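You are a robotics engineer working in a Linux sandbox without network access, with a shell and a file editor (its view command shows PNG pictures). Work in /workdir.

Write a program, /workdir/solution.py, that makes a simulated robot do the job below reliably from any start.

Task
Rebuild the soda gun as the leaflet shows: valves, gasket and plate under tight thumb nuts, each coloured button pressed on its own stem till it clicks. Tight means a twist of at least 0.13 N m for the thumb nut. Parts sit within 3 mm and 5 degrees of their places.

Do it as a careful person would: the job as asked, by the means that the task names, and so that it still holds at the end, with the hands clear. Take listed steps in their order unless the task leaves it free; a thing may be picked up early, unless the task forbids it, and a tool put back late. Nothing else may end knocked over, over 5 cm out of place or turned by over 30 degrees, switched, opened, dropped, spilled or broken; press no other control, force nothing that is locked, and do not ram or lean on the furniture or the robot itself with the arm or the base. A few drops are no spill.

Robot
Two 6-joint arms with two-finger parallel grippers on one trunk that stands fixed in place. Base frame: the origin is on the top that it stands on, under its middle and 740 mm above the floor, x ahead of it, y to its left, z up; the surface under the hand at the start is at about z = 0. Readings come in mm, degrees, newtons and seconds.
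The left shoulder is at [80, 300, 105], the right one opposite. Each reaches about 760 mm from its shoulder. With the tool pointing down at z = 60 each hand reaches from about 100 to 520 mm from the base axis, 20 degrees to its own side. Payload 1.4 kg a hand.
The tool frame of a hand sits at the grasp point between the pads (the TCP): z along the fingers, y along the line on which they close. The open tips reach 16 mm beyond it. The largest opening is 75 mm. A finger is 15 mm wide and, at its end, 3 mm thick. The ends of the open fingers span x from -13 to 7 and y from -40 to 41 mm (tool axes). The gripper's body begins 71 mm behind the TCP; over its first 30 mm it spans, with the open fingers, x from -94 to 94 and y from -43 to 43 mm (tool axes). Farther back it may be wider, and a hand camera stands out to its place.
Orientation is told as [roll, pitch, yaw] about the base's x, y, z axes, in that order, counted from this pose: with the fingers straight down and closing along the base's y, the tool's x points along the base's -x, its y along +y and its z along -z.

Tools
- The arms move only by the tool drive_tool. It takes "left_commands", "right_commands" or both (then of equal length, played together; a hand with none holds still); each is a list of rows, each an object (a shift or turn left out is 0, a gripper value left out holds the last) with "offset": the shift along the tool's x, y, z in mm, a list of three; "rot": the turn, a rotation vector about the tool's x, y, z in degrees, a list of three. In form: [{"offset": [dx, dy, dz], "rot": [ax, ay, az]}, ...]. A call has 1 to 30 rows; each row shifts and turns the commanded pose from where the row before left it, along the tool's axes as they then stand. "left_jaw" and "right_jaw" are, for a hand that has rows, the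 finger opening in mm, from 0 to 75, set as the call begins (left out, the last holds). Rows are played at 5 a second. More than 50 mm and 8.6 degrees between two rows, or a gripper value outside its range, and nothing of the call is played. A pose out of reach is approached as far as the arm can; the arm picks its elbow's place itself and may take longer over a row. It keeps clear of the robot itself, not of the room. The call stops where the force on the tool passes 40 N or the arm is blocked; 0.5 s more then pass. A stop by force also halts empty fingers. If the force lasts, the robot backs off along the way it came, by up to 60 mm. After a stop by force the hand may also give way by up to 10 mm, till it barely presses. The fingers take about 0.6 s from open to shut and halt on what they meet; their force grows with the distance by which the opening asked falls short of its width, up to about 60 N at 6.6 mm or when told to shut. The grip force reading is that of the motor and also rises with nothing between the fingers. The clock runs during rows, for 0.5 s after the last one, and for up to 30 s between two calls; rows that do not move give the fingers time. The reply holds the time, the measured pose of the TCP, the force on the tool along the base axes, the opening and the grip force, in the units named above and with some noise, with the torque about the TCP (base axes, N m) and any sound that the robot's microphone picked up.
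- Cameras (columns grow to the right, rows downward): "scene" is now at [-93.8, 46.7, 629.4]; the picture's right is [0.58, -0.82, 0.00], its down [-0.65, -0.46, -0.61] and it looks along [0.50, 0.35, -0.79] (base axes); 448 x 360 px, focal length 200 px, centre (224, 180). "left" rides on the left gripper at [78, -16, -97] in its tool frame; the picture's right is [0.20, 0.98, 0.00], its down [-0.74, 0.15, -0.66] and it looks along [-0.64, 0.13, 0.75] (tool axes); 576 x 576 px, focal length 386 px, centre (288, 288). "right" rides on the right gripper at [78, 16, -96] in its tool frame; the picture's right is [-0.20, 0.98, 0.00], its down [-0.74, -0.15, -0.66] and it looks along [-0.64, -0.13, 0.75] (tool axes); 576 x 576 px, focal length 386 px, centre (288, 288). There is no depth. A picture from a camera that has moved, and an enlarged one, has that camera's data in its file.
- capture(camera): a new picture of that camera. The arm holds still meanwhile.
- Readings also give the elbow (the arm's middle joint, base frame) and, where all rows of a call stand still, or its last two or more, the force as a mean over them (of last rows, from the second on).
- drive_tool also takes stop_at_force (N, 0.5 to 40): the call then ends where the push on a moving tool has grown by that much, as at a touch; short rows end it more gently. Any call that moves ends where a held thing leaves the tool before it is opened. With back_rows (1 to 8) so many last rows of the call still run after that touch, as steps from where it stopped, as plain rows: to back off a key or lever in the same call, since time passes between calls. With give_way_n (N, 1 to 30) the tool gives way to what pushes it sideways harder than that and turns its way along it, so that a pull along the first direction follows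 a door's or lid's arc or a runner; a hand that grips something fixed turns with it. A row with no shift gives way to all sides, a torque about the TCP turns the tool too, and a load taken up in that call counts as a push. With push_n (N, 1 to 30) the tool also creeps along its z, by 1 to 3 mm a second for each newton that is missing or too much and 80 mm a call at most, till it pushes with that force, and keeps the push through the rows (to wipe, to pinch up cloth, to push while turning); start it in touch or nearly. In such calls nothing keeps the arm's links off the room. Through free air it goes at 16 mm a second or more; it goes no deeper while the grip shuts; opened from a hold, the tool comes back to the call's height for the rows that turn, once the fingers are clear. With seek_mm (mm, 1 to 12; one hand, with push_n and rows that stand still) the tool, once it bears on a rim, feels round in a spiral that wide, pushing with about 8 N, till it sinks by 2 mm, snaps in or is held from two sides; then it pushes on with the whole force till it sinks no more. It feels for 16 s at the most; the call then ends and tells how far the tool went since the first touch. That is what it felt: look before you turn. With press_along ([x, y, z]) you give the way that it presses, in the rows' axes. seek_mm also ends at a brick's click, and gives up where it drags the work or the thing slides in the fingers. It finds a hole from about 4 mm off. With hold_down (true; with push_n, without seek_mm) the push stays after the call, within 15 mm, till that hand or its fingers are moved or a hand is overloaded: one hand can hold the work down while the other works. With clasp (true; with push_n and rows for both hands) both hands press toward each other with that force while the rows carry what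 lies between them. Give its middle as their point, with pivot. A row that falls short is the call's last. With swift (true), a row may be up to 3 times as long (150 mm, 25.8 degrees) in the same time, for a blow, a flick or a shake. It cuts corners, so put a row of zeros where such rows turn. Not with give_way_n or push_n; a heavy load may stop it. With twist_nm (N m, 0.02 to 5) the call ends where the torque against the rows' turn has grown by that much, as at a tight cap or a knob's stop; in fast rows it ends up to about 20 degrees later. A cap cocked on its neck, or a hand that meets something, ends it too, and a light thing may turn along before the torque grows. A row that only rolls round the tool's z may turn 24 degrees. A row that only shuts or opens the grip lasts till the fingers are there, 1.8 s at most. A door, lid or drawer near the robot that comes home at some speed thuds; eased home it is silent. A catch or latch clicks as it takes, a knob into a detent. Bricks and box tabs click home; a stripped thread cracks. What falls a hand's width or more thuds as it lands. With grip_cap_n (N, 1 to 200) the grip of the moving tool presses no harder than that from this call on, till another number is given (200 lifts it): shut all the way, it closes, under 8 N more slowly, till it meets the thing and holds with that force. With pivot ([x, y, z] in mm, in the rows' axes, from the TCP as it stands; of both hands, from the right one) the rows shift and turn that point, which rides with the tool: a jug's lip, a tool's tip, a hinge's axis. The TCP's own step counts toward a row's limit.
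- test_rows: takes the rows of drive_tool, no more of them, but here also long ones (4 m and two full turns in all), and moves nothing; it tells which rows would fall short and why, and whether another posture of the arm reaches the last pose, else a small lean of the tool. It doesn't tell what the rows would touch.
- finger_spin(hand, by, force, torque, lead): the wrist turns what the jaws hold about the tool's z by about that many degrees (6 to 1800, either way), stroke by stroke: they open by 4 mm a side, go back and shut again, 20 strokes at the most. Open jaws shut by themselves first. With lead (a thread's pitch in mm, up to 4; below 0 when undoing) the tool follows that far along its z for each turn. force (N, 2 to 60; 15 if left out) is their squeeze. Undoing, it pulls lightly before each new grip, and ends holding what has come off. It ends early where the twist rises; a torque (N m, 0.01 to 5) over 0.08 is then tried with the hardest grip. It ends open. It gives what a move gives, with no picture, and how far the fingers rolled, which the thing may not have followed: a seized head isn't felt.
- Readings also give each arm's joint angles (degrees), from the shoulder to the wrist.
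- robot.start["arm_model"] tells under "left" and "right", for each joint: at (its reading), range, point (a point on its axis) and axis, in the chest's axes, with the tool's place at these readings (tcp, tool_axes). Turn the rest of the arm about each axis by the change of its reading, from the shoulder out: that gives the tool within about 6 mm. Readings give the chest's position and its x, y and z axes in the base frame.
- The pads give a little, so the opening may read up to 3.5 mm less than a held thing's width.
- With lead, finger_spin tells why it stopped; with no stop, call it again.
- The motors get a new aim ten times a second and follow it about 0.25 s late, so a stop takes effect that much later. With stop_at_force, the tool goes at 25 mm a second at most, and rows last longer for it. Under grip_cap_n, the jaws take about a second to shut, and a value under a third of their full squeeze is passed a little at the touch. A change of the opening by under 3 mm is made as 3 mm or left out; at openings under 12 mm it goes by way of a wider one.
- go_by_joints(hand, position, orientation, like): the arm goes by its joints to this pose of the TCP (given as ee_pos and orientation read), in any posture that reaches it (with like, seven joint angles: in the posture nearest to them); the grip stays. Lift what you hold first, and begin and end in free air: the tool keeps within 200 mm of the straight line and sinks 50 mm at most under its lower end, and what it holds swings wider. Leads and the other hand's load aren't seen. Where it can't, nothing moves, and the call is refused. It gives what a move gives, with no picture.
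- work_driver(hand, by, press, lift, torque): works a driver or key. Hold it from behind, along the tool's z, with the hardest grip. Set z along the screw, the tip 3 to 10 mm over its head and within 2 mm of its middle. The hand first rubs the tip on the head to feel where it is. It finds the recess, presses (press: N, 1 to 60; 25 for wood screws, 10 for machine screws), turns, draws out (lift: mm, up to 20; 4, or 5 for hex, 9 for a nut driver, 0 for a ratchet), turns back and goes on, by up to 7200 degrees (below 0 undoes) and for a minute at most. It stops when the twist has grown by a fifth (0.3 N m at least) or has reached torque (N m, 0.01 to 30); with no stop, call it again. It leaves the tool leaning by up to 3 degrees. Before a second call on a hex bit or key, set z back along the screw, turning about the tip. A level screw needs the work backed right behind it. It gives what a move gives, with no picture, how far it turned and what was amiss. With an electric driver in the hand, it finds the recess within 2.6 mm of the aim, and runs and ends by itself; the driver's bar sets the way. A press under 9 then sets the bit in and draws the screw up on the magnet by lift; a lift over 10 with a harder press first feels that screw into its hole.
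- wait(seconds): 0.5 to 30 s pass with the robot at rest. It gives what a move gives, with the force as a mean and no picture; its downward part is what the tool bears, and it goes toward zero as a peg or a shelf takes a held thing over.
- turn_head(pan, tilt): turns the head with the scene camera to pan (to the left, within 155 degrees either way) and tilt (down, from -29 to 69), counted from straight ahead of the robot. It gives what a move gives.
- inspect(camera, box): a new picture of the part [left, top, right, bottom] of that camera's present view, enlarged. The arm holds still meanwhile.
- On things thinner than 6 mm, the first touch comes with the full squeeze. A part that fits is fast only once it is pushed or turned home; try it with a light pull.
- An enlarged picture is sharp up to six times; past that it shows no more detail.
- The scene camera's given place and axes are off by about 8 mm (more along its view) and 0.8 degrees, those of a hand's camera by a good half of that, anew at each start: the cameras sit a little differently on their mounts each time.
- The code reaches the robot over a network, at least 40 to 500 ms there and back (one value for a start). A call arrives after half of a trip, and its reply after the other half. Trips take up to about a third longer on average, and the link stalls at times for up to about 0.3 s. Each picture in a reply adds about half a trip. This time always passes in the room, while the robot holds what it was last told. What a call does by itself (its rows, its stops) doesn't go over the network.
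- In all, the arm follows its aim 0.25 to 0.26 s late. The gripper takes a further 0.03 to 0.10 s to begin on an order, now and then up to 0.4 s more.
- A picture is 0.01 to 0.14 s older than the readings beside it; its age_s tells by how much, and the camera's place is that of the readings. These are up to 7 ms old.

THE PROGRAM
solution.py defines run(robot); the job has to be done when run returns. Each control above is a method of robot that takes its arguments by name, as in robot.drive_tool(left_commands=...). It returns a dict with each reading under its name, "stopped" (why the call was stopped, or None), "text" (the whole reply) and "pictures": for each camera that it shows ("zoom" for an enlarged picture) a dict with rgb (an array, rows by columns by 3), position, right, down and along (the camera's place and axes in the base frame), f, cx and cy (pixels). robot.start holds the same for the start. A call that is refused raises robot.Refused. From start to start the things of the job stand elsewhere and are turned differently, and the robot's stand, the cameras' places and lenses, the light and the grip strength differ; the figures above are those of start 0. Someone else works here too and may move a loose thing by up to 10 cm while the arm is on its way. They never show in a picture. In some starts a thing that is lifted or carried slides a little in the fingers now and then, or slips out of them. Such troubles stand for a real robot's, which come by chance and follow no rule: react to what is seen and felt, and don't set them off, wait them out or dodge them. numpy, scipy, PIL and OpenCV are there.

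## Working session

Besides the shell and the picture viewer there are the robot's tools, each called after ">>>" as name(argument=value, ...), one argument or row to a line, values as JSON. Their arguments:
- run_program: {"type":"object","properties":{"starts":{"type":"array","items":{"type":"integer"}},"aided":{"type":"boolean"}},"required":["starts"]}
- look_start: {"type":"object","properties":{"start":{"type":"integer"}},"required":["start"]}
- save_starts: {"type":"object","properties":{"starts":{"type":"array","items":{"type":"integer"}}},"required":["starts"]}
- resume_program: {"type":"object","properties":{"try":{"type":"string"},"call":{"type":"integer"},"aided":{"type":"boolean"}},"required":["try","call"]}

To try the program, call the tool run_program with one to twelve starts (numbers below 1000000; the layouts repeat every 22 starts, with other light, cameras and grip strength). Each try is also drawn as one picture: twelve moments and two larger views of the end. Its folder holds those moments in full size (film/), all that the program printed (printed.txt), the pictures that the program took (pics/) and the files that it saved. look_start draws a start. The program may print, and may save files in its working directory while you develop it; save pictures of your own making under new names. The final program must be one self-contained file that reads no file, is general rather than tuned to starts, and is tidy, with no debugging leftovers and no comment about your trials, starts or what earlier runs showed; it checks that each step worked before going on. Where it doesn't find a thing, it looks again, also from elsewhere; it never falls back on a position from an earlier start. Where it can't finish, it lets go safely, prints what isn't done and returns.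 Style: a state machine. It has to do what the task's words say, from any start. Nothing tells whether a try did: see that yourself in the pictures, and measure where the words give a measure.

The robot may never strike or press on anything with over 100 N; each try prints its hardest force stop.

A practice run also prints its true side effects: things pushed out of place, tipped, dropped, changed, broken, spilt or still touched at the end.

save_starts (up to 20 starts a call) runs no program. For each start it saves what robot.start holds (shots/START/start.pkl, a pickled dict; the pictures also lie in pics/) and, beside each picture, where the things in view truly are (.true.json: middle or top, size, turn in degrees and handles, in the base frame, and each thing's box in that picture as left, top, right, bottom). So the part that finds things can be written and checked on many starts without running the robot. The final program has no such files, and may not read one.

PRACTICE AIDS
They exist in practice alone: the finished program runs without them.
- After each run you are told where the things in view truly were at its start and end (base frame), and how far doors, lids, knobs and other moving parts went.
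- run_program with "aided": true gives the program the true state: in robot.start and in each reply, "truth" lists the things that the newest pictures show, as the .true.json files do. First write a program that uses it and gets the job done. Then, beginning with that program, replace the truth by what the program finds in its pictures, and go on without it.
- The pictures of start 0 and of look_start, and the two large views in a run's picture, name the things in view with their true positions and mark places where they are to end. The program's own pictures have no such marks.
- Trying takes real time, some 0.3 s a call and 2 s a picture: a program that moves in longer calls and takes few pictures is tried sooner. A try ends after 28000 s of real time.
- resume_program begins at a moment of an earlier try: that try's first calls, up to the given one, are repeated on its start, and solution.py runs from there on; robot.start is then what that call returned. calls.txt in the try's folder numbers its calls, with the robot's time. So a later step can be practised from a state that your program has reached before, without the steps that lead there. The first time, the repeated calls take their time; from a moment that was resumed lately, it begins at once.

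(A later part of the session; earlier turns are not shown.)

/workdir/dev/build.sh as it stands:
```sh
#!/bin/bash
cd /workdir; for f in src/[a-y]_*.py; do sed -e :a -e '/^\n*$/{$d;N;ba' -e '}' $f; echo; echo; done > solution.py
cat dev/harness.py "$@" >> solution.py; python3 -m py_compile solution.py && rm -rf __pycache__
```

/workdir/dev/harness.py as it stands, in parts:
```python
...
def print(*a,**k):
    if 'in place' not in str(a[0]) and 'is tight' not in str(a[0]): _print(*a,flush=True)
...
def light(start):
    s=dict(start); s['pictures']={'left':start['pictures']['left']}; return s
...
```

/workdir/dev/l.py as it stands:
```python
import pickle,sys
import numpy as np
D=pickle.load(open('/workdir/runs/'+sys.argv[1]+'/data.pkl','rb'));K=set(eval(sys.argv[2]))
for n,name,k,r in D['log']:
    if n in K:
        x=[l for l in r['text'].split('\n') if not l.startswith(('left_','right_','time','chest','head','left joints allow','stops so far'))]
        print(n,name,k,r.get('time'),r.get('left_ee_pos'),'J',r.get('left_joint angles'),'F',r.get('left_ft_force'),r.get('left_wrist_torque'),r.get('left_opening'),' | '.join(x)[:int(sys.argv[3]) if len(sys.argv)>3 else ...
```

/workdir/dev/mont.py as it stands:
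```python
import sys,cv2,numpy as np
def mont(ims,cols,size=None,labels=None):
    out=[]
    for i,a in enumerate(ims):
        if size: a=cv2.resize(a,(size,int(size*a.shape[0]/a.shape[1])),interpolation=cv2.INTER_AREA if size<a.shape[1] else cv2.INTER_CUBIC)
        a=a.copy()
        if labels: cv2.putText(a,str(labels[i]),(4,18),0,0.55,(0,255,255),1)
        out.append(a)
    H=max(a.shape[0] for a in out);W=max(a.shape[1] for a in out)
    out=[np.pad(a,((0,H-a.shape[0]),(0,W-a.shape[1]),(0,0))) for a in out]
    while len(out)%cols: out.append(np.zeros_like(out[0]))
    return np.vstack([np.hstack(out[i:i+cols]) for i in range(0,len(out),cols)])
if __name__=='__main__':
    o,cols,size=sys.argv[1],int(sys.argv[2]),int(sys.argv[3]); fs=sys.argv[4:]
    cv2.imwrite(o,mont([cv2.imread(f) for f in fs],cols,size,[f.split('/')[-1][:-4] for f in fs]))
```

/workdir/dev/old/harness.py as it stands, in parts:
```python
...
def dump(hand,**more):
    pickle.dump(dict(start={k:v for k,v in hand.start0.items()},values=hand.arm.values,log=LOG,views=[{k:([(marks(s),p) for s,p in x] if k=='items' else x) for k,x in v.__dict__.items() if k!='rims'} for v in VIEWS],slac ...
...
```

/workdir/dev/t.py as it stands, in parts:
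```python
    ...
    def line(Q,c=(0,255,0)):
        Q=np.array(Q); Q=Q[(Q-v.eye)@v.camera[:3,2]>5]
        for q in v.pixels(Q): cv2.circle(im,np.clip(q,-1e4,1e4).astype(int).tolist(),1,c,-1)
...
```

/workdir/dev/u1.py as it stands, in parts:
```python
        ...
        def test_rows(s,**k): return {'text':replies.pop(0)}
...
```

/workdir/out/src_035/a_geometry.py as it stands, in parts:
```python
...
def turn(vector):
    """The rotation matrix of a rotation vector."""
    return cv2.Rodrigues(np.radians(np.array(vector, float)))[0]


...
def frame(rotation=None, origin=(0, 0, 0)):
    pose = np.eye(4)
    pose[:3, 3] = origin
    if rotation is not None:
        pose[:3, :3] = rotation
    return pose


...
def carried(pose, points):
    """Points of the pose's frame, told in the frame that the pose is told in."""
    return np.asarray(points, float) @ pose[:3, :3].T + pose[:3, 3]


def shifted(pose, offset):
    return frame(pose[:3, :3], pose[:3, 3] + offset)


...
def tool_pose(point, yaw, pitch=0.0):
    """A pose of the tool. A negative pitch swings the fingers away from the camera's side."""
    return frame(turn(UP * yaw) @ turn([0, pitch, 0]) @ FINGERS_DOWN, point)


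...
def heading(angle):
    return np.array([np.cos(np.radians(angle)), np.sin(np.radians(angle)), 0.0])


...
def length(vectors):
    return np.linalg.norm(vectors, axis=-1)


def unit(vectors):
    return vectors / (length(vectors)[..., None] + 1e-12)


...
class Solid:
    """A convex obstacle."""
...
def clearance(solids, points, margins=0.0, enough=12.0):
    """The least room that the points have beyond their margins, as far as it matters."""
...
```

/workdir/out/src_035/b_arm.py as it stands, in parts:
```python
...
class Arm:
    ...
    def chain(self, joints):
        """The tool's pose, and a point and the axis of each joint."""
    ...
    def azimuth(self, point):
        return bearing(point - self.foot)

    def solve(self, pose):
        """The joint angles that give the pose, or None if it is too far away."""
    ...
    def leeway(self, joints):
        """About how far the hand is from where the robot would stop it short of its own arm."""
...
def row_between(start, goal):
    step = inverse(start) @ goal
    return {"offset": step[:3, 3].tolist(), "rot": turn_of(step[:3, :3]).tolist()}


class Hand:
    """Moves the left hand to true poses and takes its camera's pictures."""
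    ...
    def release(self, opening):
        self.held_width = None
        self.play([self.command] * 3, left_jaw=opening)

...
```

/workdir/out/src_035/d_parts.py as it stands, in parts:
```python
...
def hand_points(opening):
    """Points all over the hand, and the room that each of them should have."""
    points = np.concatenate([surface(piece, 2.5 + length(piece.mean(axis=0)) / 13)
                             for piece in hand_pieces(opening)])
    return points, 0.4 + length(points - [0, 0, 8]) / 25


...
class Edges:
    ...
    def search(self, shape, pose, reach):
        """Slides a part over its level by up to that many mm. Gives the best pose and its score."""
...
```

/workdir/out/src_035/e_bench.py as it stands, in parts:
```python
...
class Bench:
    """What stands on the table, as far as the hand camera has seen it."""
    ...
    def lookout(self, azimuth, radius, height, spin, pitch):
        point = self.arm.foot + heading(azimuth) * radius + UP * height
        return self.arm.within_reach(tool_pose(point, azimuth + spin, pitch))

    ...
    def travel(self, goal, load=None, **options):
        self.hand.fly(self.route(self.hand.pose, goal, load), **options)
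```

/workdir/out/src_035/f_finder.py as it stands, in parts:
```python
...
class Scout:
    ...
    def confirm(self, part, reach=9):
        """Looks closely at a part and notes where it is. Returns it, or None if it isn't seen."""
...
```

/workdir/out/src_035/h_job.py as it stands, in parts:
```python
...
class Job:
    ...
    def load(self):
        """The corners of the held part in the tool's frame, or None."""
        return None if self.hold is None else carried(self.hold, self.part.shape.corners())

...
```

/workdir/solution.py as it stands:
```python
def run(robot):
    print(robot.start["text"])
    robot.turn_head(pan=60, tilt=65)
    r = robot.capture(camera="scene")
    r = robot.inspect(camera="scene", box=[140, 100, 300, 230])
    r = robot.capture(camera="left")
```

```bash
cd /workdir; ls runs/037_start43/pics runs/038_start43/pics | tail -24
```

```text
runs/037_start43/pics:
844_scene.json
844_scene.png
845_zoom.json
845_zoom.png
846_left.json
846_left.png

runs/038_start43/pics:
843_scene.json
843_scene.png
844_zoom.json
844_zoom.png
845_left.json
845_left.png
```

```bash
cd /workdir/runs/038_start43/pics; python3 ../../../dev/mont.py ../../../out/a.png 3 560 843_scene.png 844_zoom.png 845_left.png; cd /workdir; python3 dev/l.py 036_start87 "list(range(746,753))" 200 | cut -c1-400;  python3 dev/l.py 036_start21 "list(range(766,776))" 200 | cut -c1-400
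```

```text
746 drive_tool {'left_commands': 16, 'left_jaw': 27} 1290.7 [131.1, 366.2, 63.5] J [-27.6, -21.2, 0.0, 138.0, 74.4, 87.9, -46.2] F [-0.4, 0.8, 0.8] [-0.03, 0.01, -0.04] 26.7 
747 capture {'camera': 'left'} None None J None F None None None taken
748 inspect {'camera': 'left', 'box': [257, 155, 374, 272]} None None J None F None None None 4.92 times; it has an f, cx and cy of its own
749 drive_tool {'left_commands': 5} 1293.0 [135.3, 366.2, 29.9] J [-27.4, -17.4, 0.0, 143.6, 65.0, 87.5, -46.0] F [-0.7, 0.5, 0.2] [0.01, 0.04, -0.01] 26.7 
750 drive_tool {'left_commands': 4} 1294.5 [134.9, 366.5, 19.3] J [-27.2, -15.9, 0.0, 145.3, 62.1, 87.5, -46.4] F [-0.5, 1.1, 0.5] [0.0, 0.03, 0.03] 26.7 
751 drive_tool {'left_commands': 7, 'left_jaw': 0, 'grip_cap_n': 50} 1296.8 [135.0, 366.7, 19.6] J [-27.1, -16.0, 0.0, 145.2, 62.2, 87.6, -46.4] F [0.0, -0.5, 1.8] [0.01, -0.07, 0.03] 13.9 
752 drive_tool {'left_commands': 7} 1298.8 [135.3, 365.7, 62.2] J [-26.9, -19.8, 0.0, 137.5, 73.9, 87.6, -46.2] F [0.4, 0.6, -1.1] [-0.01, -0.03, -0.01] 13.9 
766 drive_tool {'left_commands': 16, 'left_jaw': 27} 1510.8 [133.1, 367.5, 63.9] J [-27.7, -20.6, 0.0, 137.5, 74.3, 88.0, -46.4] F [0.0, 0.9, 0.7] [0.02, 0.03, -0.02] 27.0 
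767 capture {'camera': 'left'} None None J None F None None None taken
768 inspect {'camera': 'left', 'box': [241, 158, 363, 280]} None None J None F None None None 4.72 times; it has an f, cx and cy of its own
769 drive_tool {'left_commands': 5} 1514.2 [134.1, 367.0, 30.6] J [-27.5, -18.0, 0.0, 143.7, 65.3, 87.6, -46.3] F [0.0, 1.0, 1.2] [-0.02, 0.02, 0.0] 27.0 
770 drive_tool {'left_commands': 4} 1515.9 [135.1, 365.3, 19.4] J [-26.8, -16.8, 0.0, 145.7, 62.0, 87.6, -46.0] F [0.4, 0.4, -0.2] [0.0, 0.02, 0.01] 27.0 
771 drive_tool {'left_commands': 2} 1517.2 [134.2, 365.7, 18.7] J [-27.0, -16.3, 0.0, 145.7, 62.0, 87.7, -46.2] F [0.0, -0.3, 0.6] [-0.03, 0.02, 0.04] 27.0 
772 drive_tool {'left_commands': 2} 1518.5 [133.8, 366.0, 18.4] J [-27.2, -16.0, 0.0, 145.6, 62.0, 87.7, -46.3] F [0.4, -1.4, -1.0] [-0.03, 0.02, 0.02] 27.0 
773 drive_tool {'left_commands': 2} 1519.8 [133.9, 367.8, 19.2] J [-27.9, -16.2, 0.0, 145.4, 62.1, 87.7, -46.9] F [2.1, -1.9, 0.2] [-0.05, -0.01, 0.06] 27.0 
774 drive_tool {'left_commands': 7, 'left_jaw': 0, 'grip_cap_n': 50} 1522.4 [134.6, 368.4, 20.2] J [-28.0, -16.1, 0.0, 145.1, 62.3, 87.7, -46.9] F [-0.3, -1.7, 0.2] [0.05, -0.08, 0.0] 14.2 
775 drive_tool {'left_commands': 7} 1524.7 [134.6, 367.2, 63.3] J [-27.4, -20.3, 0.0, 137.4, 74.1, 87.6, -46.8] F [-0.6, 0.2, -0.9] [0.01, -0.03, -0.01] 14.0 
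```

View /workdir/out/a.png

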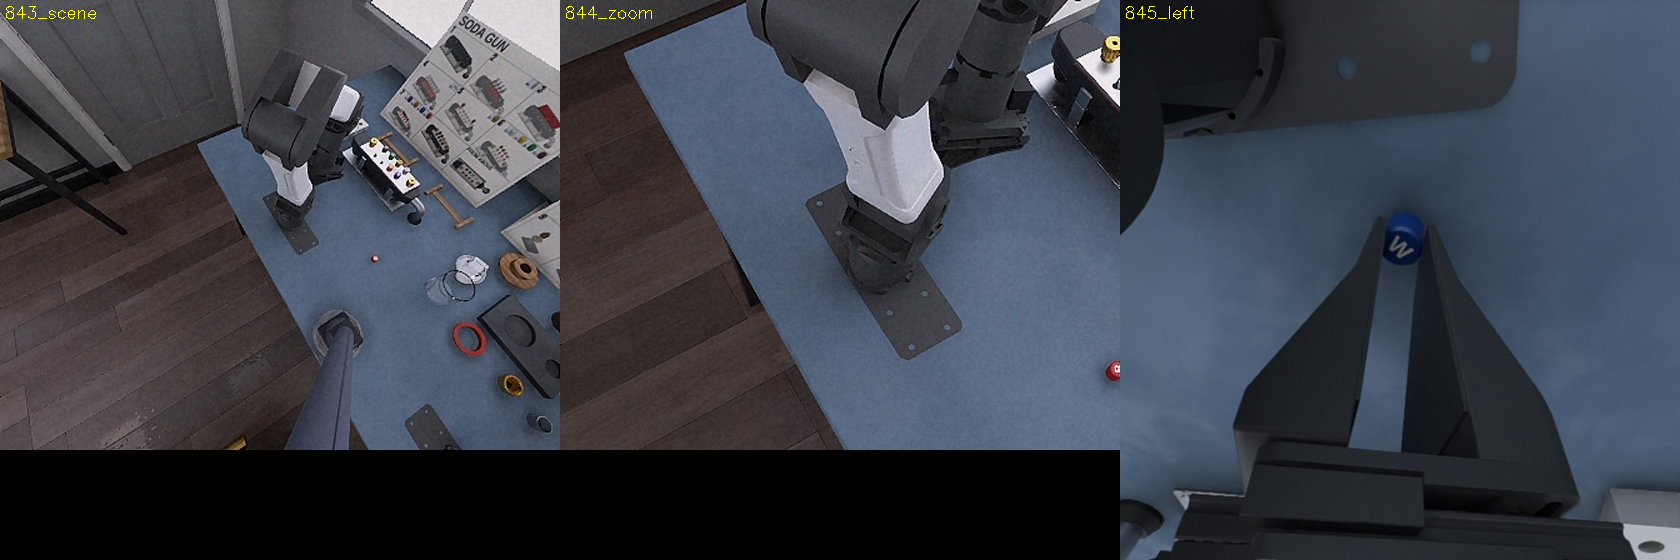

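```bash
cd /workdir; cat > dev/x11.py <<'E'
import re
def run(robot):
    hand=Hand(robot); b=Bench(hand); arm=hand.arm; rng=np.random.default_rng(1); out=[]
    b.travel(b.lookout(*HOME),left_jaw=27)
    def test(pose,back,**k):
        j=arm.solve(pose); jb=arm.solve(back)
        if j is None or jb is None: return None
        if ((j<arm.limits[:,0]+1)|(j>arm.limits[:,1]-1)).any() or ((jb<arm.limits[:,0]+1)|(jb>arm.limits[:,1]-1)).any(): return None
        outw=shifted(back,heading(arm.azimuth(pose[:3,3]))*90+UP*10); jo=arm.solve(outw)
        path=[jj for jj in np.linspace(hand.command,jo,7)]
        poses=[arm.pose(jj) for jj in path]+[back,pose]
        t=robot.test_rows(left_commands=[row_between(a,c) for a,c in zip(poses,poses[1:])],**k)['text']
        return t
    p=tool_pose(np.array([134,366,12.]),105,8); bk=shifted(p,UP*45)
    for k in ({},dict(left_jaw=4),dict(left_jaw=60)):
        try: print(k,test(p,bk,**k))
        except Exception as e: print(k,'ERR',e)
    for opening in (27,4,50):
        hand.release(opening); hand.release(opening)
        print(hand.opening,test(p,bk))
        n=0
        while n<(900 if opening==27 else 200):
            r=rng.uniform(55,135); az=rng.uniform(-85,85); yaw=rng.uniform(-135,135); pitch=rng.uniform(-30,30); roll=rng.choice([0,0,-10,10,-20,20])
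            pose=tool_pose(arm.foot+heading(az)*r+UP*rng.uniform(10,35),az+yaw,pitch)@frame(turn([roll,0,0]))
            j=arm.solve(pose)
            if j is None or not -25<arm.leeway(j)<40: continue
            back=shifted(pose,heading(az)*50+UP*25)
            t=test(pose,back)
            if t is None: continue
            n+=1; out.append((pose,back,hand.opening,t))
    pickle.dump((light(robot.start),out),open('probe.pkl','wb'))
E
dev/build.sh dev/x11.py
```

```text
(no output)
```

>>> run_program(
  starts=[0],
  aided=true,
)

```text
start 0: the program ran to its end; ended at 395 s after 1313 calls; force stops 0; side effects: none; picture: runs/039_start0/film.png
truly, at the start (base frame, mm): valve spool middle [417.0, 306.0, 19.0], turned 62.0 degrees; valve spool middle [502.0, 554.0, 19.0], turned 111.0 degrees; valve spool middle [485.0, 513.0, 19.0], turned -64.0 degrees; gun gasket middle [475.0, 329.0, 13.0], turned -89.0 degrees; button plate middle [458.0, 100.0, 14.0], turned -87.0 degrees; thumb nut middle [218.0, 182.0, 10.0], turned 172.0 degrees; bar torch middle [398.0, -389.0, 54.0], turned -30.0 degrees; snuffer lid middle [475.0, -245.0, 35.0], turned -90.0 degrees; serving slate middle [360.0, -225.0, 9.0], turned -90.0 degrees; gasket rest middle [475.0, 329.0, 6.0], turned -89.0 degrees; brass chimney middle [255.0, -255.0, 14.0], turned -90.0 degrees; valve holder middle [370.0, 495.0, 9.0], turned -90.0 degrees; rim seal middle [255.0, -155.0, 6.0], turned -90.0 degrees; soda gun leaflet middle [632.0, 274.0, 133.0], turned -90.0 degrees; smoke top middle [475.0, -105.0, 18.0], turned -90.0 degrees; plate rest middle [458.0, 100.0, 6.0], turned -87.0 degrees
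truly, at the end (base frame, mm): valve spool middle [417.0, 306.0, 19.0], turned 62.0 degrees; valve spool middle [502.0, 554.0, 19.0], turned 111.0 degrees; valve spool middle [485.0, 513.0, 19.0], turned -64.0 degrees; gun gasket middle [475.0, 329.0, 13.0], turned -89.0 degrees; button plate middle [458.0, 100.0, 14.0], turned -87.0 degrees; thumb nut middle [218.0, 182.0, 10.0], turned 172.0 degrees; bar torch middle [398.0, -389.0, 54.0], turned -30.0 degrees; snuffer lid middle [475.0, -245.0, 35.0], turned -90.0 degrees; serving slate middle [360.0, -225.0, 9.0], turned -90.0 degrees; brass chimney middle [255.0, -255.0, 14.0], turned -90.0 degrees; rim seal middle [255.0, -155.0, 6.0], turned -90.0 degrees; smoke top middle [475.0, -105.0, 18.0], turned -90.0 degrees; smoker leaflet middle [629.0, -225.0, 133.0], turned -90.0 degrees; ice block middle [380.0, -45.0, 22.0], turned -78.0 degrees; valve holder middle [370.0, 495.0, 9.0], turned -90.0 degrees; gasket rest middle [475.0, 329.0, 6.0], turned -89.0 degrees
{} left hand would fall short: row 8 (row 8: the arm would meet the robot's body; short by 16.0 mm and 0.0 degrees; no clear posture reaches the last pose from here; it does with the tool turned by [-13.0, 7.0, -1.0] degrees about the base axes)
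{'left_jaw': 4} left hand would fall short: row 8 (row 8: the arm would meet the robot's body; short by 16.0 mm and 0.0 degrees; no clear posture reaches the last pose from here; it does with the tool turned by [-13.0, 7.0, -1.0] degrees about the base axes)
{'left_jaw': 60} left hand would fall short: row 8 (row 8: the arm would meet the robot's body; short by 16.0 mm and 0.0 degrees; no clear posture reaches the last pose from here; it does with the tool turned by [-13.0, 7.0, -1.0] degrees about the base axes)
26.9 left hand would fall short: row 8 (row 8: the arm would meet the robot's body; short by 16.0 mm and 0.0 degrees; no clear posture reaches the last pose from here; it does with the tool turned by [-13.0, 7.0, -1.0] degrees about the base axes)
3.9 every row is in reach
50.1 left hand would fall short: row 7, 8 (row 7: the arm would meet the robot's body; short by 8.0 mm and 0.0 degrees; no clear posture reaches the last pose from here; it does with the tool turned by [-8.0, 29.0, -4.0] degrees about the base axes)
```

```bash
cd /workdir; sed -n '/^class Solid/,/^def in_sight/p' src/a_geometry.py; cat > dev/u2.py <<'E'
from lib import *
import re
start,out=pickle.load(open('/workdir/runs/039_start0/probe.pkl','rb'))
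arm=Arm(start); print(arm.foot,arm.points,arm.home)
D=[]
for pose,back,o,t in out:
    ok='fall short' not in t
    rows=re.search(r'fall short: row ([\d, ]+)',t); rows=[int(x) for x in rows.group(1).replace(',',' ').split()] if rows else []
    if not ok and rows!=[8]: continue
    why=re.search(r'row 8: ([^;]*);',t); why=why.group(1) if why else ''
    s=re.search(r'short by ([\d.]+) mm',t); s=float(s.group(1)) if s else 0
    D.append((pose,back,o,ok,why,s))
import collections
print(len(out),len(D),collections.Counter(d[4] for d in D))
base=[Solid(arm.foot+ARM_BASE)]
R=[]
for pose,back,o,ok,why,s in D:
    p=shifted(pose,unit((back-pose)[:3,3])*s)
    j=arm.solve(p); pts=carried(p,hand_points(round(o))[0])
    R.append((ok,clearance(base,pts,enough=60),arm.leeway(j),s,'body' in why))
R=np.array(R,float); pickle.dump(D,open('/workdir/out/D.pkl','wb'))
im=np.full((700,700,3),255,np.uint8)
for ok,c,l,s,body in R: cv2.circle(im,(int(100+c*10),int(400-l*8)),2,(0,160,0) if ok else (0,0,255) if body else (255,0,0),-1)
for c in range(-10,60,10): cv2.line(im,(100+c*10,0),(100+c*10,699),(200,200,200)); cv2.putText(im,str(c),(100+c*10,690),0,0.4,0)
for l in range(-30,50,10): cv2.line(im,(0,400-l*8),(699,400-l*8),(200,200,200)); cv2.putText(im,str(l),(0,400-l*8),0,0.4,0)
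cv2.imwrite('/workdir/out/a.png',im)
E
cd dev; OMP_NUM_THREADS=1 python3 u2.py
```

```text
class Solid:
    """A convex obstacle."""

    def __init__(self, corners):
        self.corners = corners
        self.planes = np.unique(ConvexHull(corners).equations.round(5), axis=0)
        self.low, self.high = corners.min(axis=0), corners.max(axis=0)

    def distance(self, points):
        return (points @ self.planes[:, :3].T + self.planes[:, 3]).max(axis=-1)

    def hides(self, eye, points):
        """For each point, whether the solid lies between it and the eye."""
        here, there = (np.atleast_2d(p) @ self.planes[:, :3].T + self.planes[:, 3] for p in (points, eye))
        crossing = here / (here - there + 1e-9)
        enter = np.where(here > 0, np.where(there > 0, 2, crossing), 0).max(axis=1)
        return enter < np.where((here <= 0) & (there > 0), crossing, 1).min(axis=1)


def clearance(solids, points, margins=0.0, enough=12.0):
    """The least room that the points have beyond their margins, as far as it matters."""
    margins = np.broadcast_to(margins, len(points))
    low, high = (points - margins[:, None]).T, (points + margins[:, None]).T
    lowest, highest, least = low.min(axis=1), high.max(axis=1), enough
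    for solid in solids:
        if np.all(lowest < solid.high + enough) and np.all(highest > solid.low - enough):
            near = low[2] < solid.high[2] + enough
            least = min(least, (solid.distance(points[near]) - margins[near]).min())
    return least


def in_sight(solids, eye, points):
[ 60.  299.9   0. ] [[ 60.  299.9  64. ]
 [ 80.  299.7 104.9]
 [194.8 299.  342.7]
 [446.9 297.2 348.8]
 [484.3 297.  273.7]
 [443.8 297.2 239.5]] [ 0.39 25.77 76.61 79.25 89.84  0.37]
1300 1203 Counter({"the arm would meet the robot's body": 798, '': 405})
```

View /workdir/out/a.png

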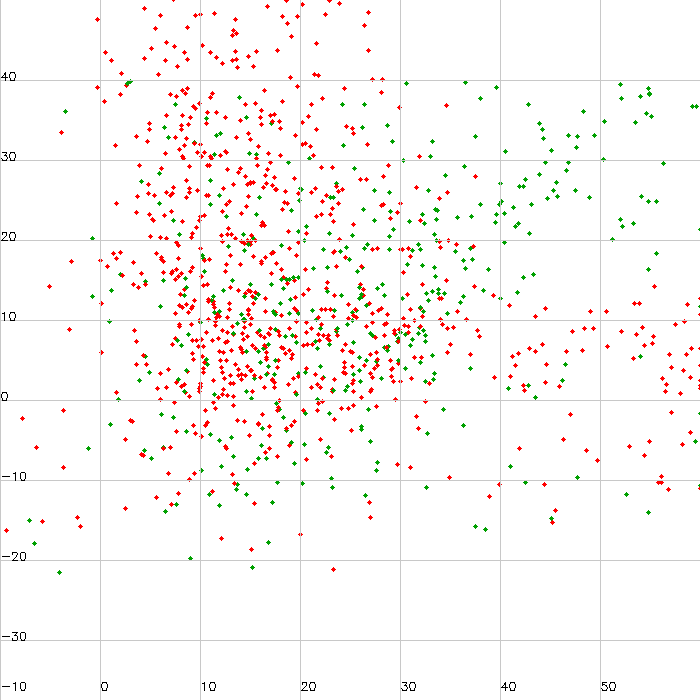

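```bash
cd /workdir; cat > dev/u3.py <<'E'
from lib import *
start,out=pickle.load(open('/workdir/runs/039_start0/probe.pkl','rb'))
arm=Arm(start); D=pickle.load(open('/workdir/out/D.pkl','rb'))
P0=[];P1=[];P2=[]
for pose,back,o,ok,why,s in D:
    p=shifted(pose,unit((back-pose)[:3,3])*s); j=arm.solve(p)
    pts=carried(p,hand_points(round(o))[0]); q=pts-arm.foot
    P0.append(q); az=-j[0]; q1=q@turn(UP*az); P1.append(q1)
    _,points,axes=arm.chain(j); u=unit(points[2]-points[1]); n=turn(UP*az)[:,1]; f=np.cross(n,u)
    P2.append((pts-points[1])@np.array([f,n,u]).T)
ims=[];lab=[]
for nm,P,bands in (('base',P0,[(-10,8),(8,20),(20,35),(35,50),(50,65)]),('j1',P1,[(35,50),(50,70),(70,90),(90,110),(110,130)]),('j2',P2,[(-40,-10),(-10,20),(20,50),(50,90),(90,140)])):
    P=np.concatenate(P)
    for lo,hi in bands:
        q=P[(P[:,2]>lo)&(P[:,2]<hi)]; im=np.full((300,300,3),255,np.uint8)
        a=(np.c_[150-q[:,1],150-q[:,0]]).round().astype(int); a=a[((a>=0)&(a<300)).all(1)]; im[a[:,1],a[:,0]]=(0,120,0)
        for c in range(0,301,50): cv2.line(im,(c,0),(c,299),(150,150,255)); cv2.line(im,(0,c),(299,c),(150,150,255))
        cv2.putText(im,'%s %d..%d'%(nm,lo,hi),(5,290),0,0.5,(0,0,0)); ims.append(im)
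cv2.imwrite('/workdir/out/a.png',mont(ims,5))
E
cd dev; OMP_NUM_THREADS=1 python3 u3.py
```

```text
(no output)
```

View /workdir/out/a.png

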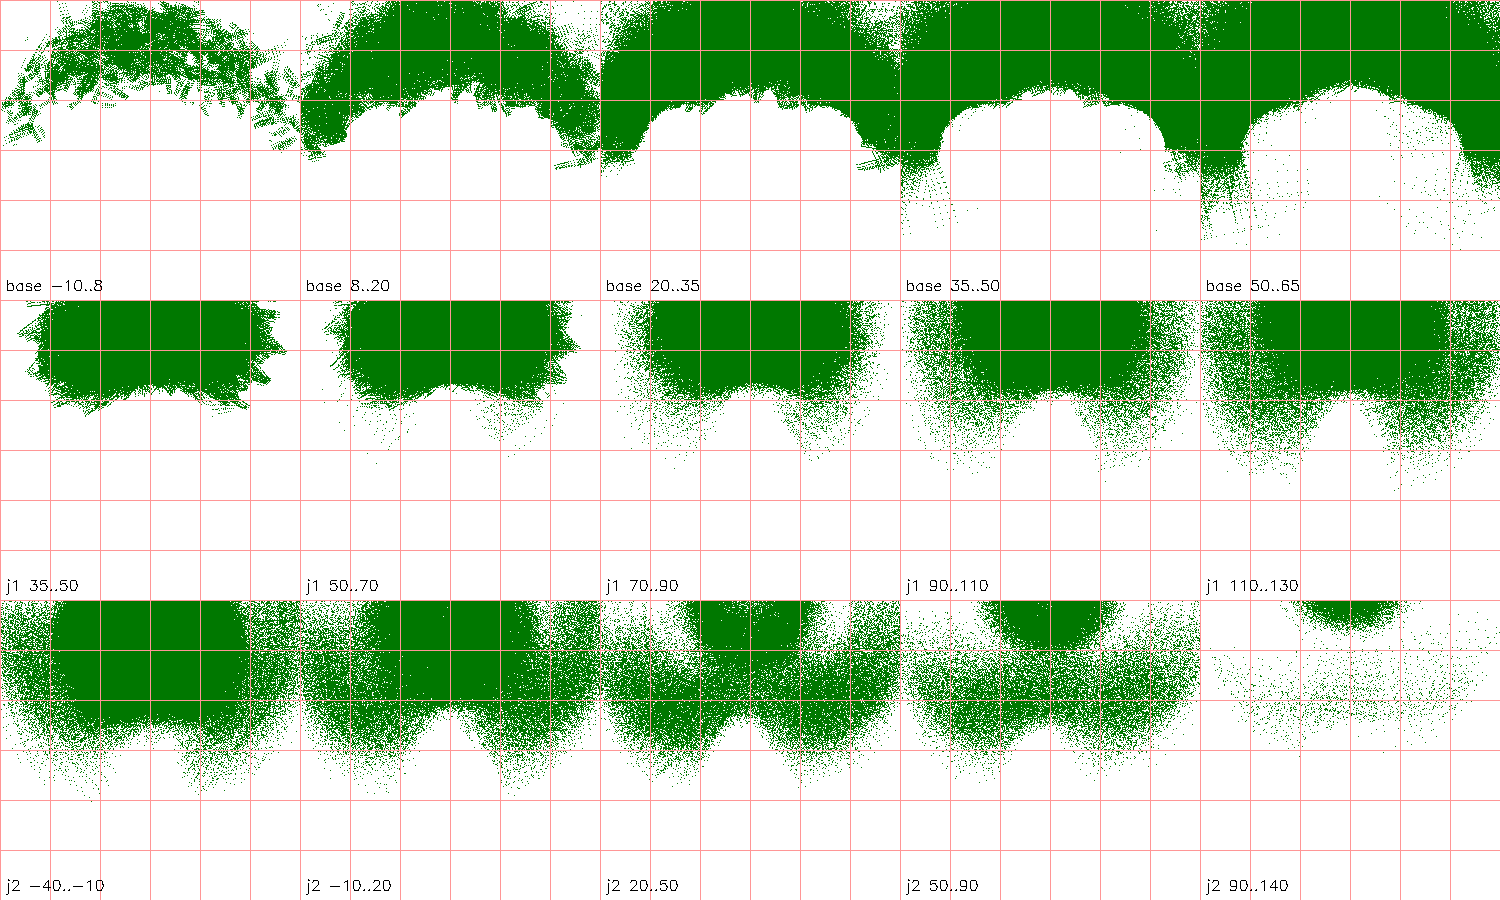

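```bash
cd /workdir; cat > dev/u4.py <<'E'
from lib import *
from scipy.optimize import least_squares
start,out=pickle.load(open('/workdir/runs/039_start0/probe.pkl','rb'))
arm=Arm(start); D=pickle.load(open('/workdir/out/D.pkl','rb'))
T=[];PT=[];O=[];OK=[];S=[];T0=[];PT0=[]
for pose,back,o,ok,why,s in D:
    p=shifted(pose,unit((back-pose)[:3,3])*s); j=arm.solve(p)
    T.append(p);PT.append(arm.chain(j)[1]);O.append(o);OK.append(ok);S.append(s); T0.append(pose); PT0.append(arm.chain(arm.solve(pose))[1])
T,PT,O,OK,S,T0,PT0=map(np.array,(T,PT,O,OK,S,T0,PT0))
print(np.unique(S.round(),return_counts=True))
def seg(p,a,b):
    d=b-a; t=np.clip(np.sum((p-a)*d,-1)/np.sum(d*d,-1),0,1); return length(p-a-t[...,None]*d)
def body(p,PT,v):
    f=arm.foot
    return np.stack([seg(p,PT[:,1:2],PT[:,2:3])-v[0], seg(p,f,f+[0,0,v[1]])-v[2], seg(p,f+[v[3],-v[4],v[5]],f+[v[3],v[4],v[5]])-v[6]],-1)
def report(name,fn,x):
    g=fn(x,T,PT); g0=fn(x,T0,PT0)
    print(name,x.round(1),'boundary rms %.1f'%np.sqrt(np.mean(g[~OK]**2)),'pct',np.percentile(g[~OK],[2,10,50,90,98]).round(1),'ok pct',np.percentile(g[OK],[1,5,10]).round(1),'wrong',np.sum((g0>0)!=OK))
def fit(name,fn,x):
    r=least_squares(lambda y:np.r_[np.where(OK,np.minimum(fn(y,T,PT),0),fn(y,T,PT)),0.02*(y-x)],x,loss='soft_l1',f_scale=2,diff_step=1e-3,max_nfev=40); report(name,fn,r.x); return r.x
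SK=np.array([hand_points(round(o))[0][::12] for o in O])
def skin(x,T,PT): return body(SK@T[:,:3,:3].transpose(0,2,1)+T[:,None,:3,3],PT,x).min((1,2))
report('old',skin,np.array([40,100,62,-100,1,0,1.]))
x=fit('skin',skin,np.array([40,100,62,0,65,25,48.]))
def spheres(x,T,PT):
    F=x[7:7+4*NF].reshape(-1,4); B=x[7+4*NF:].reshape(-1,4)
    c=[np.c_[np.full(len(O),f[0]),s*(f[1]+O/2),np.full(len(O),f[2])] for f in F for s in (-1,1)]+[np.tile(b[:3],(len(O),1)) for b in B]
    r=np.r_[np.repeat(F[:,3],2),B[:,3]]; c=np.stack(c,1)
    return (body(c@T[:,:3,:3].transpose(0,2,1)+T[:,None,:3,3],PT,x)-r[:,None]).min((1,2))
NF=3
x=fit('sph',spheres,np.r_[x,[0,2,5,10, -12,4,-20,18, -35,8,-45,30],[-65,20,-85,30,-65,-20,-85,30,-10,20,-85,30,-10,-20,-85,30,85,-16,-110,28,-44,0,-150,40,40,-10,-120,20]])
E
cd dev; OMP_NUM_THREADS=1 python3 u4.py
```

```text
(array([ 0.,  3.,  4.,  5.,  6.,  7.,  8.,  9., 10., 11., 12., 13., 14., 15., 16., 17., 18., 19., 20., 21., 22., 23., 24., 25., 26., 27., 28., 29., 30., 31., 32., 33., 34., 35., 36., 37., 38., 39.,
       40., 41., 42., 43., 44., 45., 46., 47., 48., 49., 50., 51., 52., 53., 54., 55., 56., 57., 58., 59., 60.]), array([405,   9,  10,  14,  18,  19,  13,  18,  16,  14,  16,  22,  19,  16,  17,  24,  29,  21,  17,  18,  20,  30,  23,  16,  13,  17,  22,  21,  16,  17,  17,  13,  22,  14,  11,  12,  11,  10,
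        14,  16,   8,  12,   9,  13,  10,  11,   6,   6,   6,   4,   5,   4,   7,   8,  10,   7,   4,   2,   1]))Traceback (most recent call last):
  File "/workdir/dev/u4.py", line 21, in <module>
    SK=np.array([hand_points(round(o))[0][::12] for o in O])
ValueError: setting an array element with a sequence. The requested array has an inhomogeneous shape after 1 dimensions. The detected shape was (1203,) + inhomogeneous part.
```

```bash
cd /workdir/dev; sed -i 's/^SK=.*/SK=np.array([np.resize(hand_points(round(o))[0][::12],(len(hand_points(50)[0][::12]),3)) for o in O]);print(SK.shape)/; /np.unique(S.round/d' u4.py; time OMP_NUM_THREADS=1 python3 u4.py
```

```text
(1203, 229, 3)
old [  40.  100.   62. -100.    1.    0.    1.] boundary rms 21.1 pct [-12.3  -2.6  11.4  36.7  47.9] ok pct [-18.  -10.9  -6.2] wrong 285
skin [40.6 95.  66.3  0.3 69.5 44.4 47.6] boundary rms 6.0 pct [-14.4  -6.2   0.7   7.9  12.6] ok pct [-21.7 -12.5  -9.4] wrong 117
sph [  42.2  105.5   34.8    3.2   70.9   40.8   31.3   -1.5   -3.     8.7   20.7    3.9   10.   -31.3   18.4  -31.1   -2.   -41.7   35.4  -74.3   14.7  -74.9   36.7  -82.8  -20.6  -78.8   35.2   -5.7
   36.6  -80.    16.7   -6.1  -17.6  -70.7   30.7   84.3  -21.  -114.7   19.3  -30.4    0.  -147.5   39.4   56.4   -6.1 -101.    12.9] boundary rms 2.9 pct [-5.7 -3.   0.1  3.5  7.3] ok pct [-5.8 -2.9 -1.3] wrong 69
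real	0m20.970s
user	0m20.274s
sys	0m0.688s
```

```bash
cd /workdir/dev; python3 - <<'E'
s=open('u4.py').read()
s=s[:s.index("report('old'")]+s[s.index("def spheres"):s.index("NF=3")]
s+='''
x0=np.array([42,105,35,0,71,41,31.])
NF=2
a=fit('A',spheres,np.r_[x0,[0,0,8,20, -25,0,-40,33],[-75,15,-75,36,-80,-20,-78,35,-6,30,-78,22,-6,-20,-72,28,84,-20,-114,19,-30,0,-147,39,56,-6,-101,13]])
NF=2
b=fit('B',spheres,np.r_[x0,[0,0,8,20, -25,0,-40,33],[-75,0,-78,40,-6,0,-78,36,84,-20,-114,19,-30,0,-147,39]])
NF=3
c=fit('C',spheres,np.r_[x0,[0,0,8,20, -25,0,-40,33,-10,0,-80,25],[-75,0,-78,40,84,-20,-114,19,-30,0,-147,39,56,-6,-101,13]])
rng=np.random.default_rng(0)
for k in range(3): c=fit('C',spheres,c+rng.normal(0,3,len(c)))
NF=2
for k in range(3): a=fit('A',spheres,a+rng.normal(0,3,len(a)))
'''
open('u5.py','w').write(s)
E
time OMP_NUM_THREADS=1 python3 u5.py; cd ..; python3 - <<'E'
import glob,re,numpy as np
seen={}
for f in glob.glob('runs/03[2-6]_start*/trace.txt'):
    s=int(f.split('start')[1].split('/')[0])
    for m in re.finditer(r'\[grasp ([^\]]*)\] AIM:\d+ (?:\[[^c][^\]]*\] )*\[confirm@\d+ [\d.]+ \[ *([-\d.]+) +([-\d.]+) +([-\d.]+) *\]',open(f).read()):
        x,y=float(m[2]),float(m[3])
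        if np.hypot(x-60,y-300)<150: seen.setdefault((s%22,round(x/8),round(y/8)),(s,x,y,m[4],m[1]))
for k,v in sorted(seen.items()): print(k[0],v,round(np.hypot(v[1]-60,v[2]-300)))
E
```

```text
(1203, 229, 3)
A [  30.2  105.    25.2    3.7   70.8   46.7   17.1   -0.5   -2.7   -0.8   36.3  -18.5   -2.9  -45.6   52.2  -88.9   47.1  -63.7   18.9  -79.5  -29.8  -76.9   38.8   -3.    39.7  -80.4   24.8   -2.4
  -21.5  -71.7   37.2   84.2  -21.  -114.8   31.3  -31.6    1.9  -85.6   59.    60.5   -3.6 -103.1   22. ] boundary rms 3.3 pct [-6.5 -4.   0.2  4.3  7. ] ok pct [-7.6 -2.5 -0.6] wrong 66
B [  47.   105.    35.     4.2   71.3   43.8   33.7   -0.6   -2.3    3.2   17.9  -17.    -3.3  -45.6   36.7  -81.6   -2.8  -84.4   46.8  -19.7    2.7  -77.4   44.8   82.8  -20.4 -111.8   15.   -30.1
    1.1 -148.5   33.8] boundary rms 3.7 pct [-8.  -4.4  0.2  4.5  7.4] ok pct [-8.3 -3.5 -1. ] wrong 68
C [  27.2   85.1   27.1    4.8   72.9   44.7   15.8   -0.8   -1.6   -2.8   35.4  -30.6   -2.3  -41.    47.    -5.2    9.7  -58.1   41.9  -70.3   -1.4  -86.8   66.1   84.   -20.9 -115.7   34.7   -8.6
   34.5  -81.5   33.7   57.7  -10.9 -103.5   31.9] boundary rms 3.2 pct [-5.4 -3.2  0.1  4.1  7.8] ok pct [-6.5 -2.  -0.4] wrong 66
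C [  21.5   84.7   22.4    5.    73.2   43.8   10.7   -1.6   -2.2   -2.8   40.9  -34.5    7.7  -29.9   38.4   -6.1    8.7  -58.1   48.6  -63.2   -0.9  -84.7   71.7   84.5  -21.  -117.    40.4   -5.3
   39.1  -82.1   34.4   59.2  -13.8 -104.2   39.9] boundary rms 3.2 pct [-5.5 -3.1  0.1  4.1  7.7] ok pct [-6.2 -2.1 -0.5] wrong 67
C [  20.4   82.8   21.6    4.3   72.1   43.7   10.9   -1.7   -2.2   -2.9   41.9  -34.7    8.4  -29.5   38.6   -5.     9.7  -58.3   48.3  -62.2   -1.   -84.2   72.8   84.1  -20.9 -116.1   41.5   -5.2
   39.1  -82.1   35.4   59.6   -5.8 -103.4   33.9] boundary rms 3.1 pct [-5.7 -3.   0.1  4.1  7.9] ok pct [-6.5 -2.  -0.4] wrong 67
C [  10.   155.2    8.2    3.8   71.1   44.8    2.6   -5.8   -2.2   -7.9   54.1  -77.7   80.8   15.8    1.7   -3.2   12.9  -60.4   55.   -54.9   -0.7  -78.    83.2   84.5  -20.9 -117.2   52.    -6.2
   37.9  -81.8   47.1   60.7   -3.5 -102.9   41.8] boundary rms 3.5 pct [-7.  -3.6  0.2  4.5  8.7] ok pct [-8.8 -2.6 -0.8] wrong 68
A [  21.4  102.9   16.3    3.1   70.4   44.8    8.9    0.1   -2.4    3.9   43.6  -16.4   -2.9  -43.2   61.1  -89.2   47.8  -62.5   27.9  -80.9  -32.   -75.3   46.1   -3.1   39.7  -80.6   33.6   -2.1
  -29.3  -75.3   38.2   84.2  -21.  -115.    40.1  -31.3    1.6  -84.3   68.2   61.6    1.6 -102.3   26. ] boundary rms 3.3 pct [-6.8 -4.1  0.2  4.2  6.9] ok pct [-6.7 -2.5 -0.8] wrong 65
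A [  13.   106.1    8.     3.6   70.9   46.6   -0.2   -0.5   -2.7   -0.7   53.5  -18.4   -2.9  -45.    69.2  -89.    47.2  -63.6   36.1  -79.9  -34.3  -74.9   52.2   -3.1   39.6  -80.6   42.1    6.6
  -40.8  -71.    34.7   83.9  -21.  -114.6   48.6  -29.9    1.5  -84.1   76.8   60.4   -4.2 -103.4   39.7] boundary rms 3.3 pct [-6.5 -3.9  0.2  4.3  6.9] ok pct [-7.5 -2.4 -0.7] wrong 66
A [  12.3  109.4    7.5    2.5   69.5   45.3    0.6   -0.6   -2.5    2.4   53.6  -16.5   -3.1  -45.    70.8  -89.1   48.3  -63.    36.5  -81.1  -33.3  -75.4   54.    -3.4   38.8  -80.7   43.5    4.1
  -31.6  -71.2   28.7   83.5  -20.9 -115.8   50.   -24.9    1.   -79.9   78.2   56.2  -10.  -103.8   46.9] boundary rms 3.4 pct [-6.9 -4.2  0.2  4.4  6.8] ok pct [-7.1 -2.6 -0.8] wrong 67
0 (22, 142.0, 223.0, '19.', 'y45 p0 r0 a0 o19') 112
1 (45, 135.0, 343.0, '7.', 'y44 p8 r-10 a0 sl o27') 86
1 (45, 152.0, 200.0, '7.', 'y45 p0 r0 a0 o27') 136
1 (45, 168.0, 258.0, '7.', 'y45 p0 r0 a0 o27') 116
1 (23, 187.0, 339.0, '18.', 'y45 p0 r0 a0 o19') 133
1 (45, 188.0, 340.0, '19.', 'y45 p0 r0 a0 o19') 134
2 (24, 130.0, 261.0, '7.', 'y45 p16 r0 a0 sl o27') 80
2 (24, 171.0, 336.0, '19.', 'y45 p0 r0 a0 o19') 117
2 (24, 204.0, 294.0, '19.', 'y30 p0 r0 a0 o19') 144
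3 (47, 149.0, 203.0, '10.', 'y45 p0 r0 a0 o32') 132
3 (47, 195.0, 314.0, '18.', 'y-45 p0 r0 a0 o19') 136
4 (48, 132.0, 223.0, '7.', 'y45 p0 r0 a0 o27') 105
5 (27, 205.0, 337.0, '19.', 'y30 p0 r0 a0 o19') 150
6 (50, 114.0, 241.0, '7.', 'y45 p16 r0 a0 sl o27') 80
6 (50, 142.0, 306.0, '10.', 'y45 p16 r0 a0 sl o32') 82
6 (50, 155.0, 240.0, '7.', 'y60 p0 r0 a0 o27') 112
7 (29, 131.0, 201.0, '10.', 'y45 p0 r0 a0 o32') 122
7 (29, 126.0, 378.0, '7.', 'y-60 p0 r10 a0 o27') 102
7 (29, 146.0, 324.0, '19.', 'y45 p8 r0 a0 sl o19') 89
8 (30, 117.0, 183.0, '10.', 'y45 p0 r0 a0 o32') 130
8 (30, 154.0, 333.0, '7.', 'y45 p8 r0 a0 o27') 100
8 (30, 195.0, 271.0, '18.', 'y30 p0 r0 a0 o19') 138
10 (32, 115.0, 401.0, '5.', 'y-20 p32 r0 a0 o19') 115
10 (32, 180.0, 378.0, '10.', 'y-45 p0 r0 a0 o32') 143
11 (33, 138.0, 196.0, '7.', 'y45 p0 r0 a0 o27') 130
11 (55, 139.0, 197.0, '7.', 'y45 p0 r0 a0 o27') 130
11 (55, 204.0, 316.0, '18.', 'y30 p0 r0 a0 o19') 145
12 (34, 106.0, 187.0, '7.', 'y45 p0 r0 a0 o27') 122
12 (34, 166.0, 233.0, '7.', 'y45 p0 r0 a0 o27') 125
12 (34, 177.0, 297.0, '7.', 'y45 p0 r0 a0 o27') 117
12 (34, 175.0, 337.0, '18.', 'y45 p0 r0 a0 o19') 121
13 (35, 164.0, 376.0, '19.', 'y45 p0 r0 a0 o19') 129
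13 (35, 175.0, 220.0, '7.', 'y45 p0 r0 a0 o27') 140
14 (36, 106.0, 349.0, '19.', 'y-54 p16 r20 a3 sl o19') 67
14 (36, 125.0, 280.0, '10.', 'y27 p16 r-10 a0 sl o32') 68
14 (36, 168.0, 286.0, '7.', 'y45 p0 r0 a0 o27') 109
16 (38, 166.0, 219.0, '7.', 'y45 p0 r0 a0 o27') 133
16 (38, 174.0, 274.0, '10.', 'y45 p0 r0 a0 o32') 117
18 (40, 148.0, 237.0, '7.', 'y45 p0 r0 a0 o27') 108
19 (41, 145.0, 338.0, '7.', 'y45 p8 r0 a0 sl o27') 93
19 (41, 157.0, 265.0, '7.', 'y45 p0 r0 a0 o27') 103
21 (87, 117.0, 164.0, '7.', 'y45 p0 r0 a0 o27') 147
21 (43, 118.0, 165.0, '7.', 'y45 p0 r0 a0 o27') 147
21 (43, 133.0, 362.0, '7.', 'y-59 p8 r10 a0 o27') 96
real	0m38.059s
user	0m37.990s
sys	0m0.052s
```

```bash
cd /workdir/dev; cat ed.py; grep -n "leeway\|awkwardness" ../src/*.py
```

```text
def edit(p,*pairs):
    p='/workdir/'+p; s=open(p).read()
    for a,b in pairs:
        assert s.count(a)==1,(p,a,s.count(a))
        s=s.replace(a,b)
    open(p,'w').write(s)
../src/b_arm.py:104:    def leeway(self, joints):
../src/g_planner.py:85:    def awkwardness(self, pose):
../src/g_planner.py:90:        leeway = self.arm.leeway(joints)
../src/g_planner.py:91:        if leeway < 35:
../src/g_planner.py:92:            leeway = min(leeway, self.arm.leeway(self.arm.links(joints)))
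../src/g_planner.py:93:        return max(10 - leeway, 0) / 4 + max(45 - joints[2], 0) / 8 if leeway > -10 else np.inf
../src/g_planner.py:115:        return min(12, *(self.awkwardness(grasp.pose) + self.awkwardness(grasp.back(LOOK_BACK))
../src/g_planner.py:129:        if self.arm.leeway(path[-1]) < 45:
../src/g_planner.py:151:        tests = [self.awkwardness, lambda pose: self.awkwardness(above(pose)),
../src/g_planner.py:225:        return cheapest(self.grasps(part, whim), lambda grasp: self.awkwardness(grasp.pose),
../src/g_planner.py:226:                        lambda grasp: self.awkwardness(grasp.back(LOOK_BACK)),
../src/g_planner.py:239:        pose = cheapest(options, lambda pose: 3 * self.blindness(pose, part), self.awkwardness,
```

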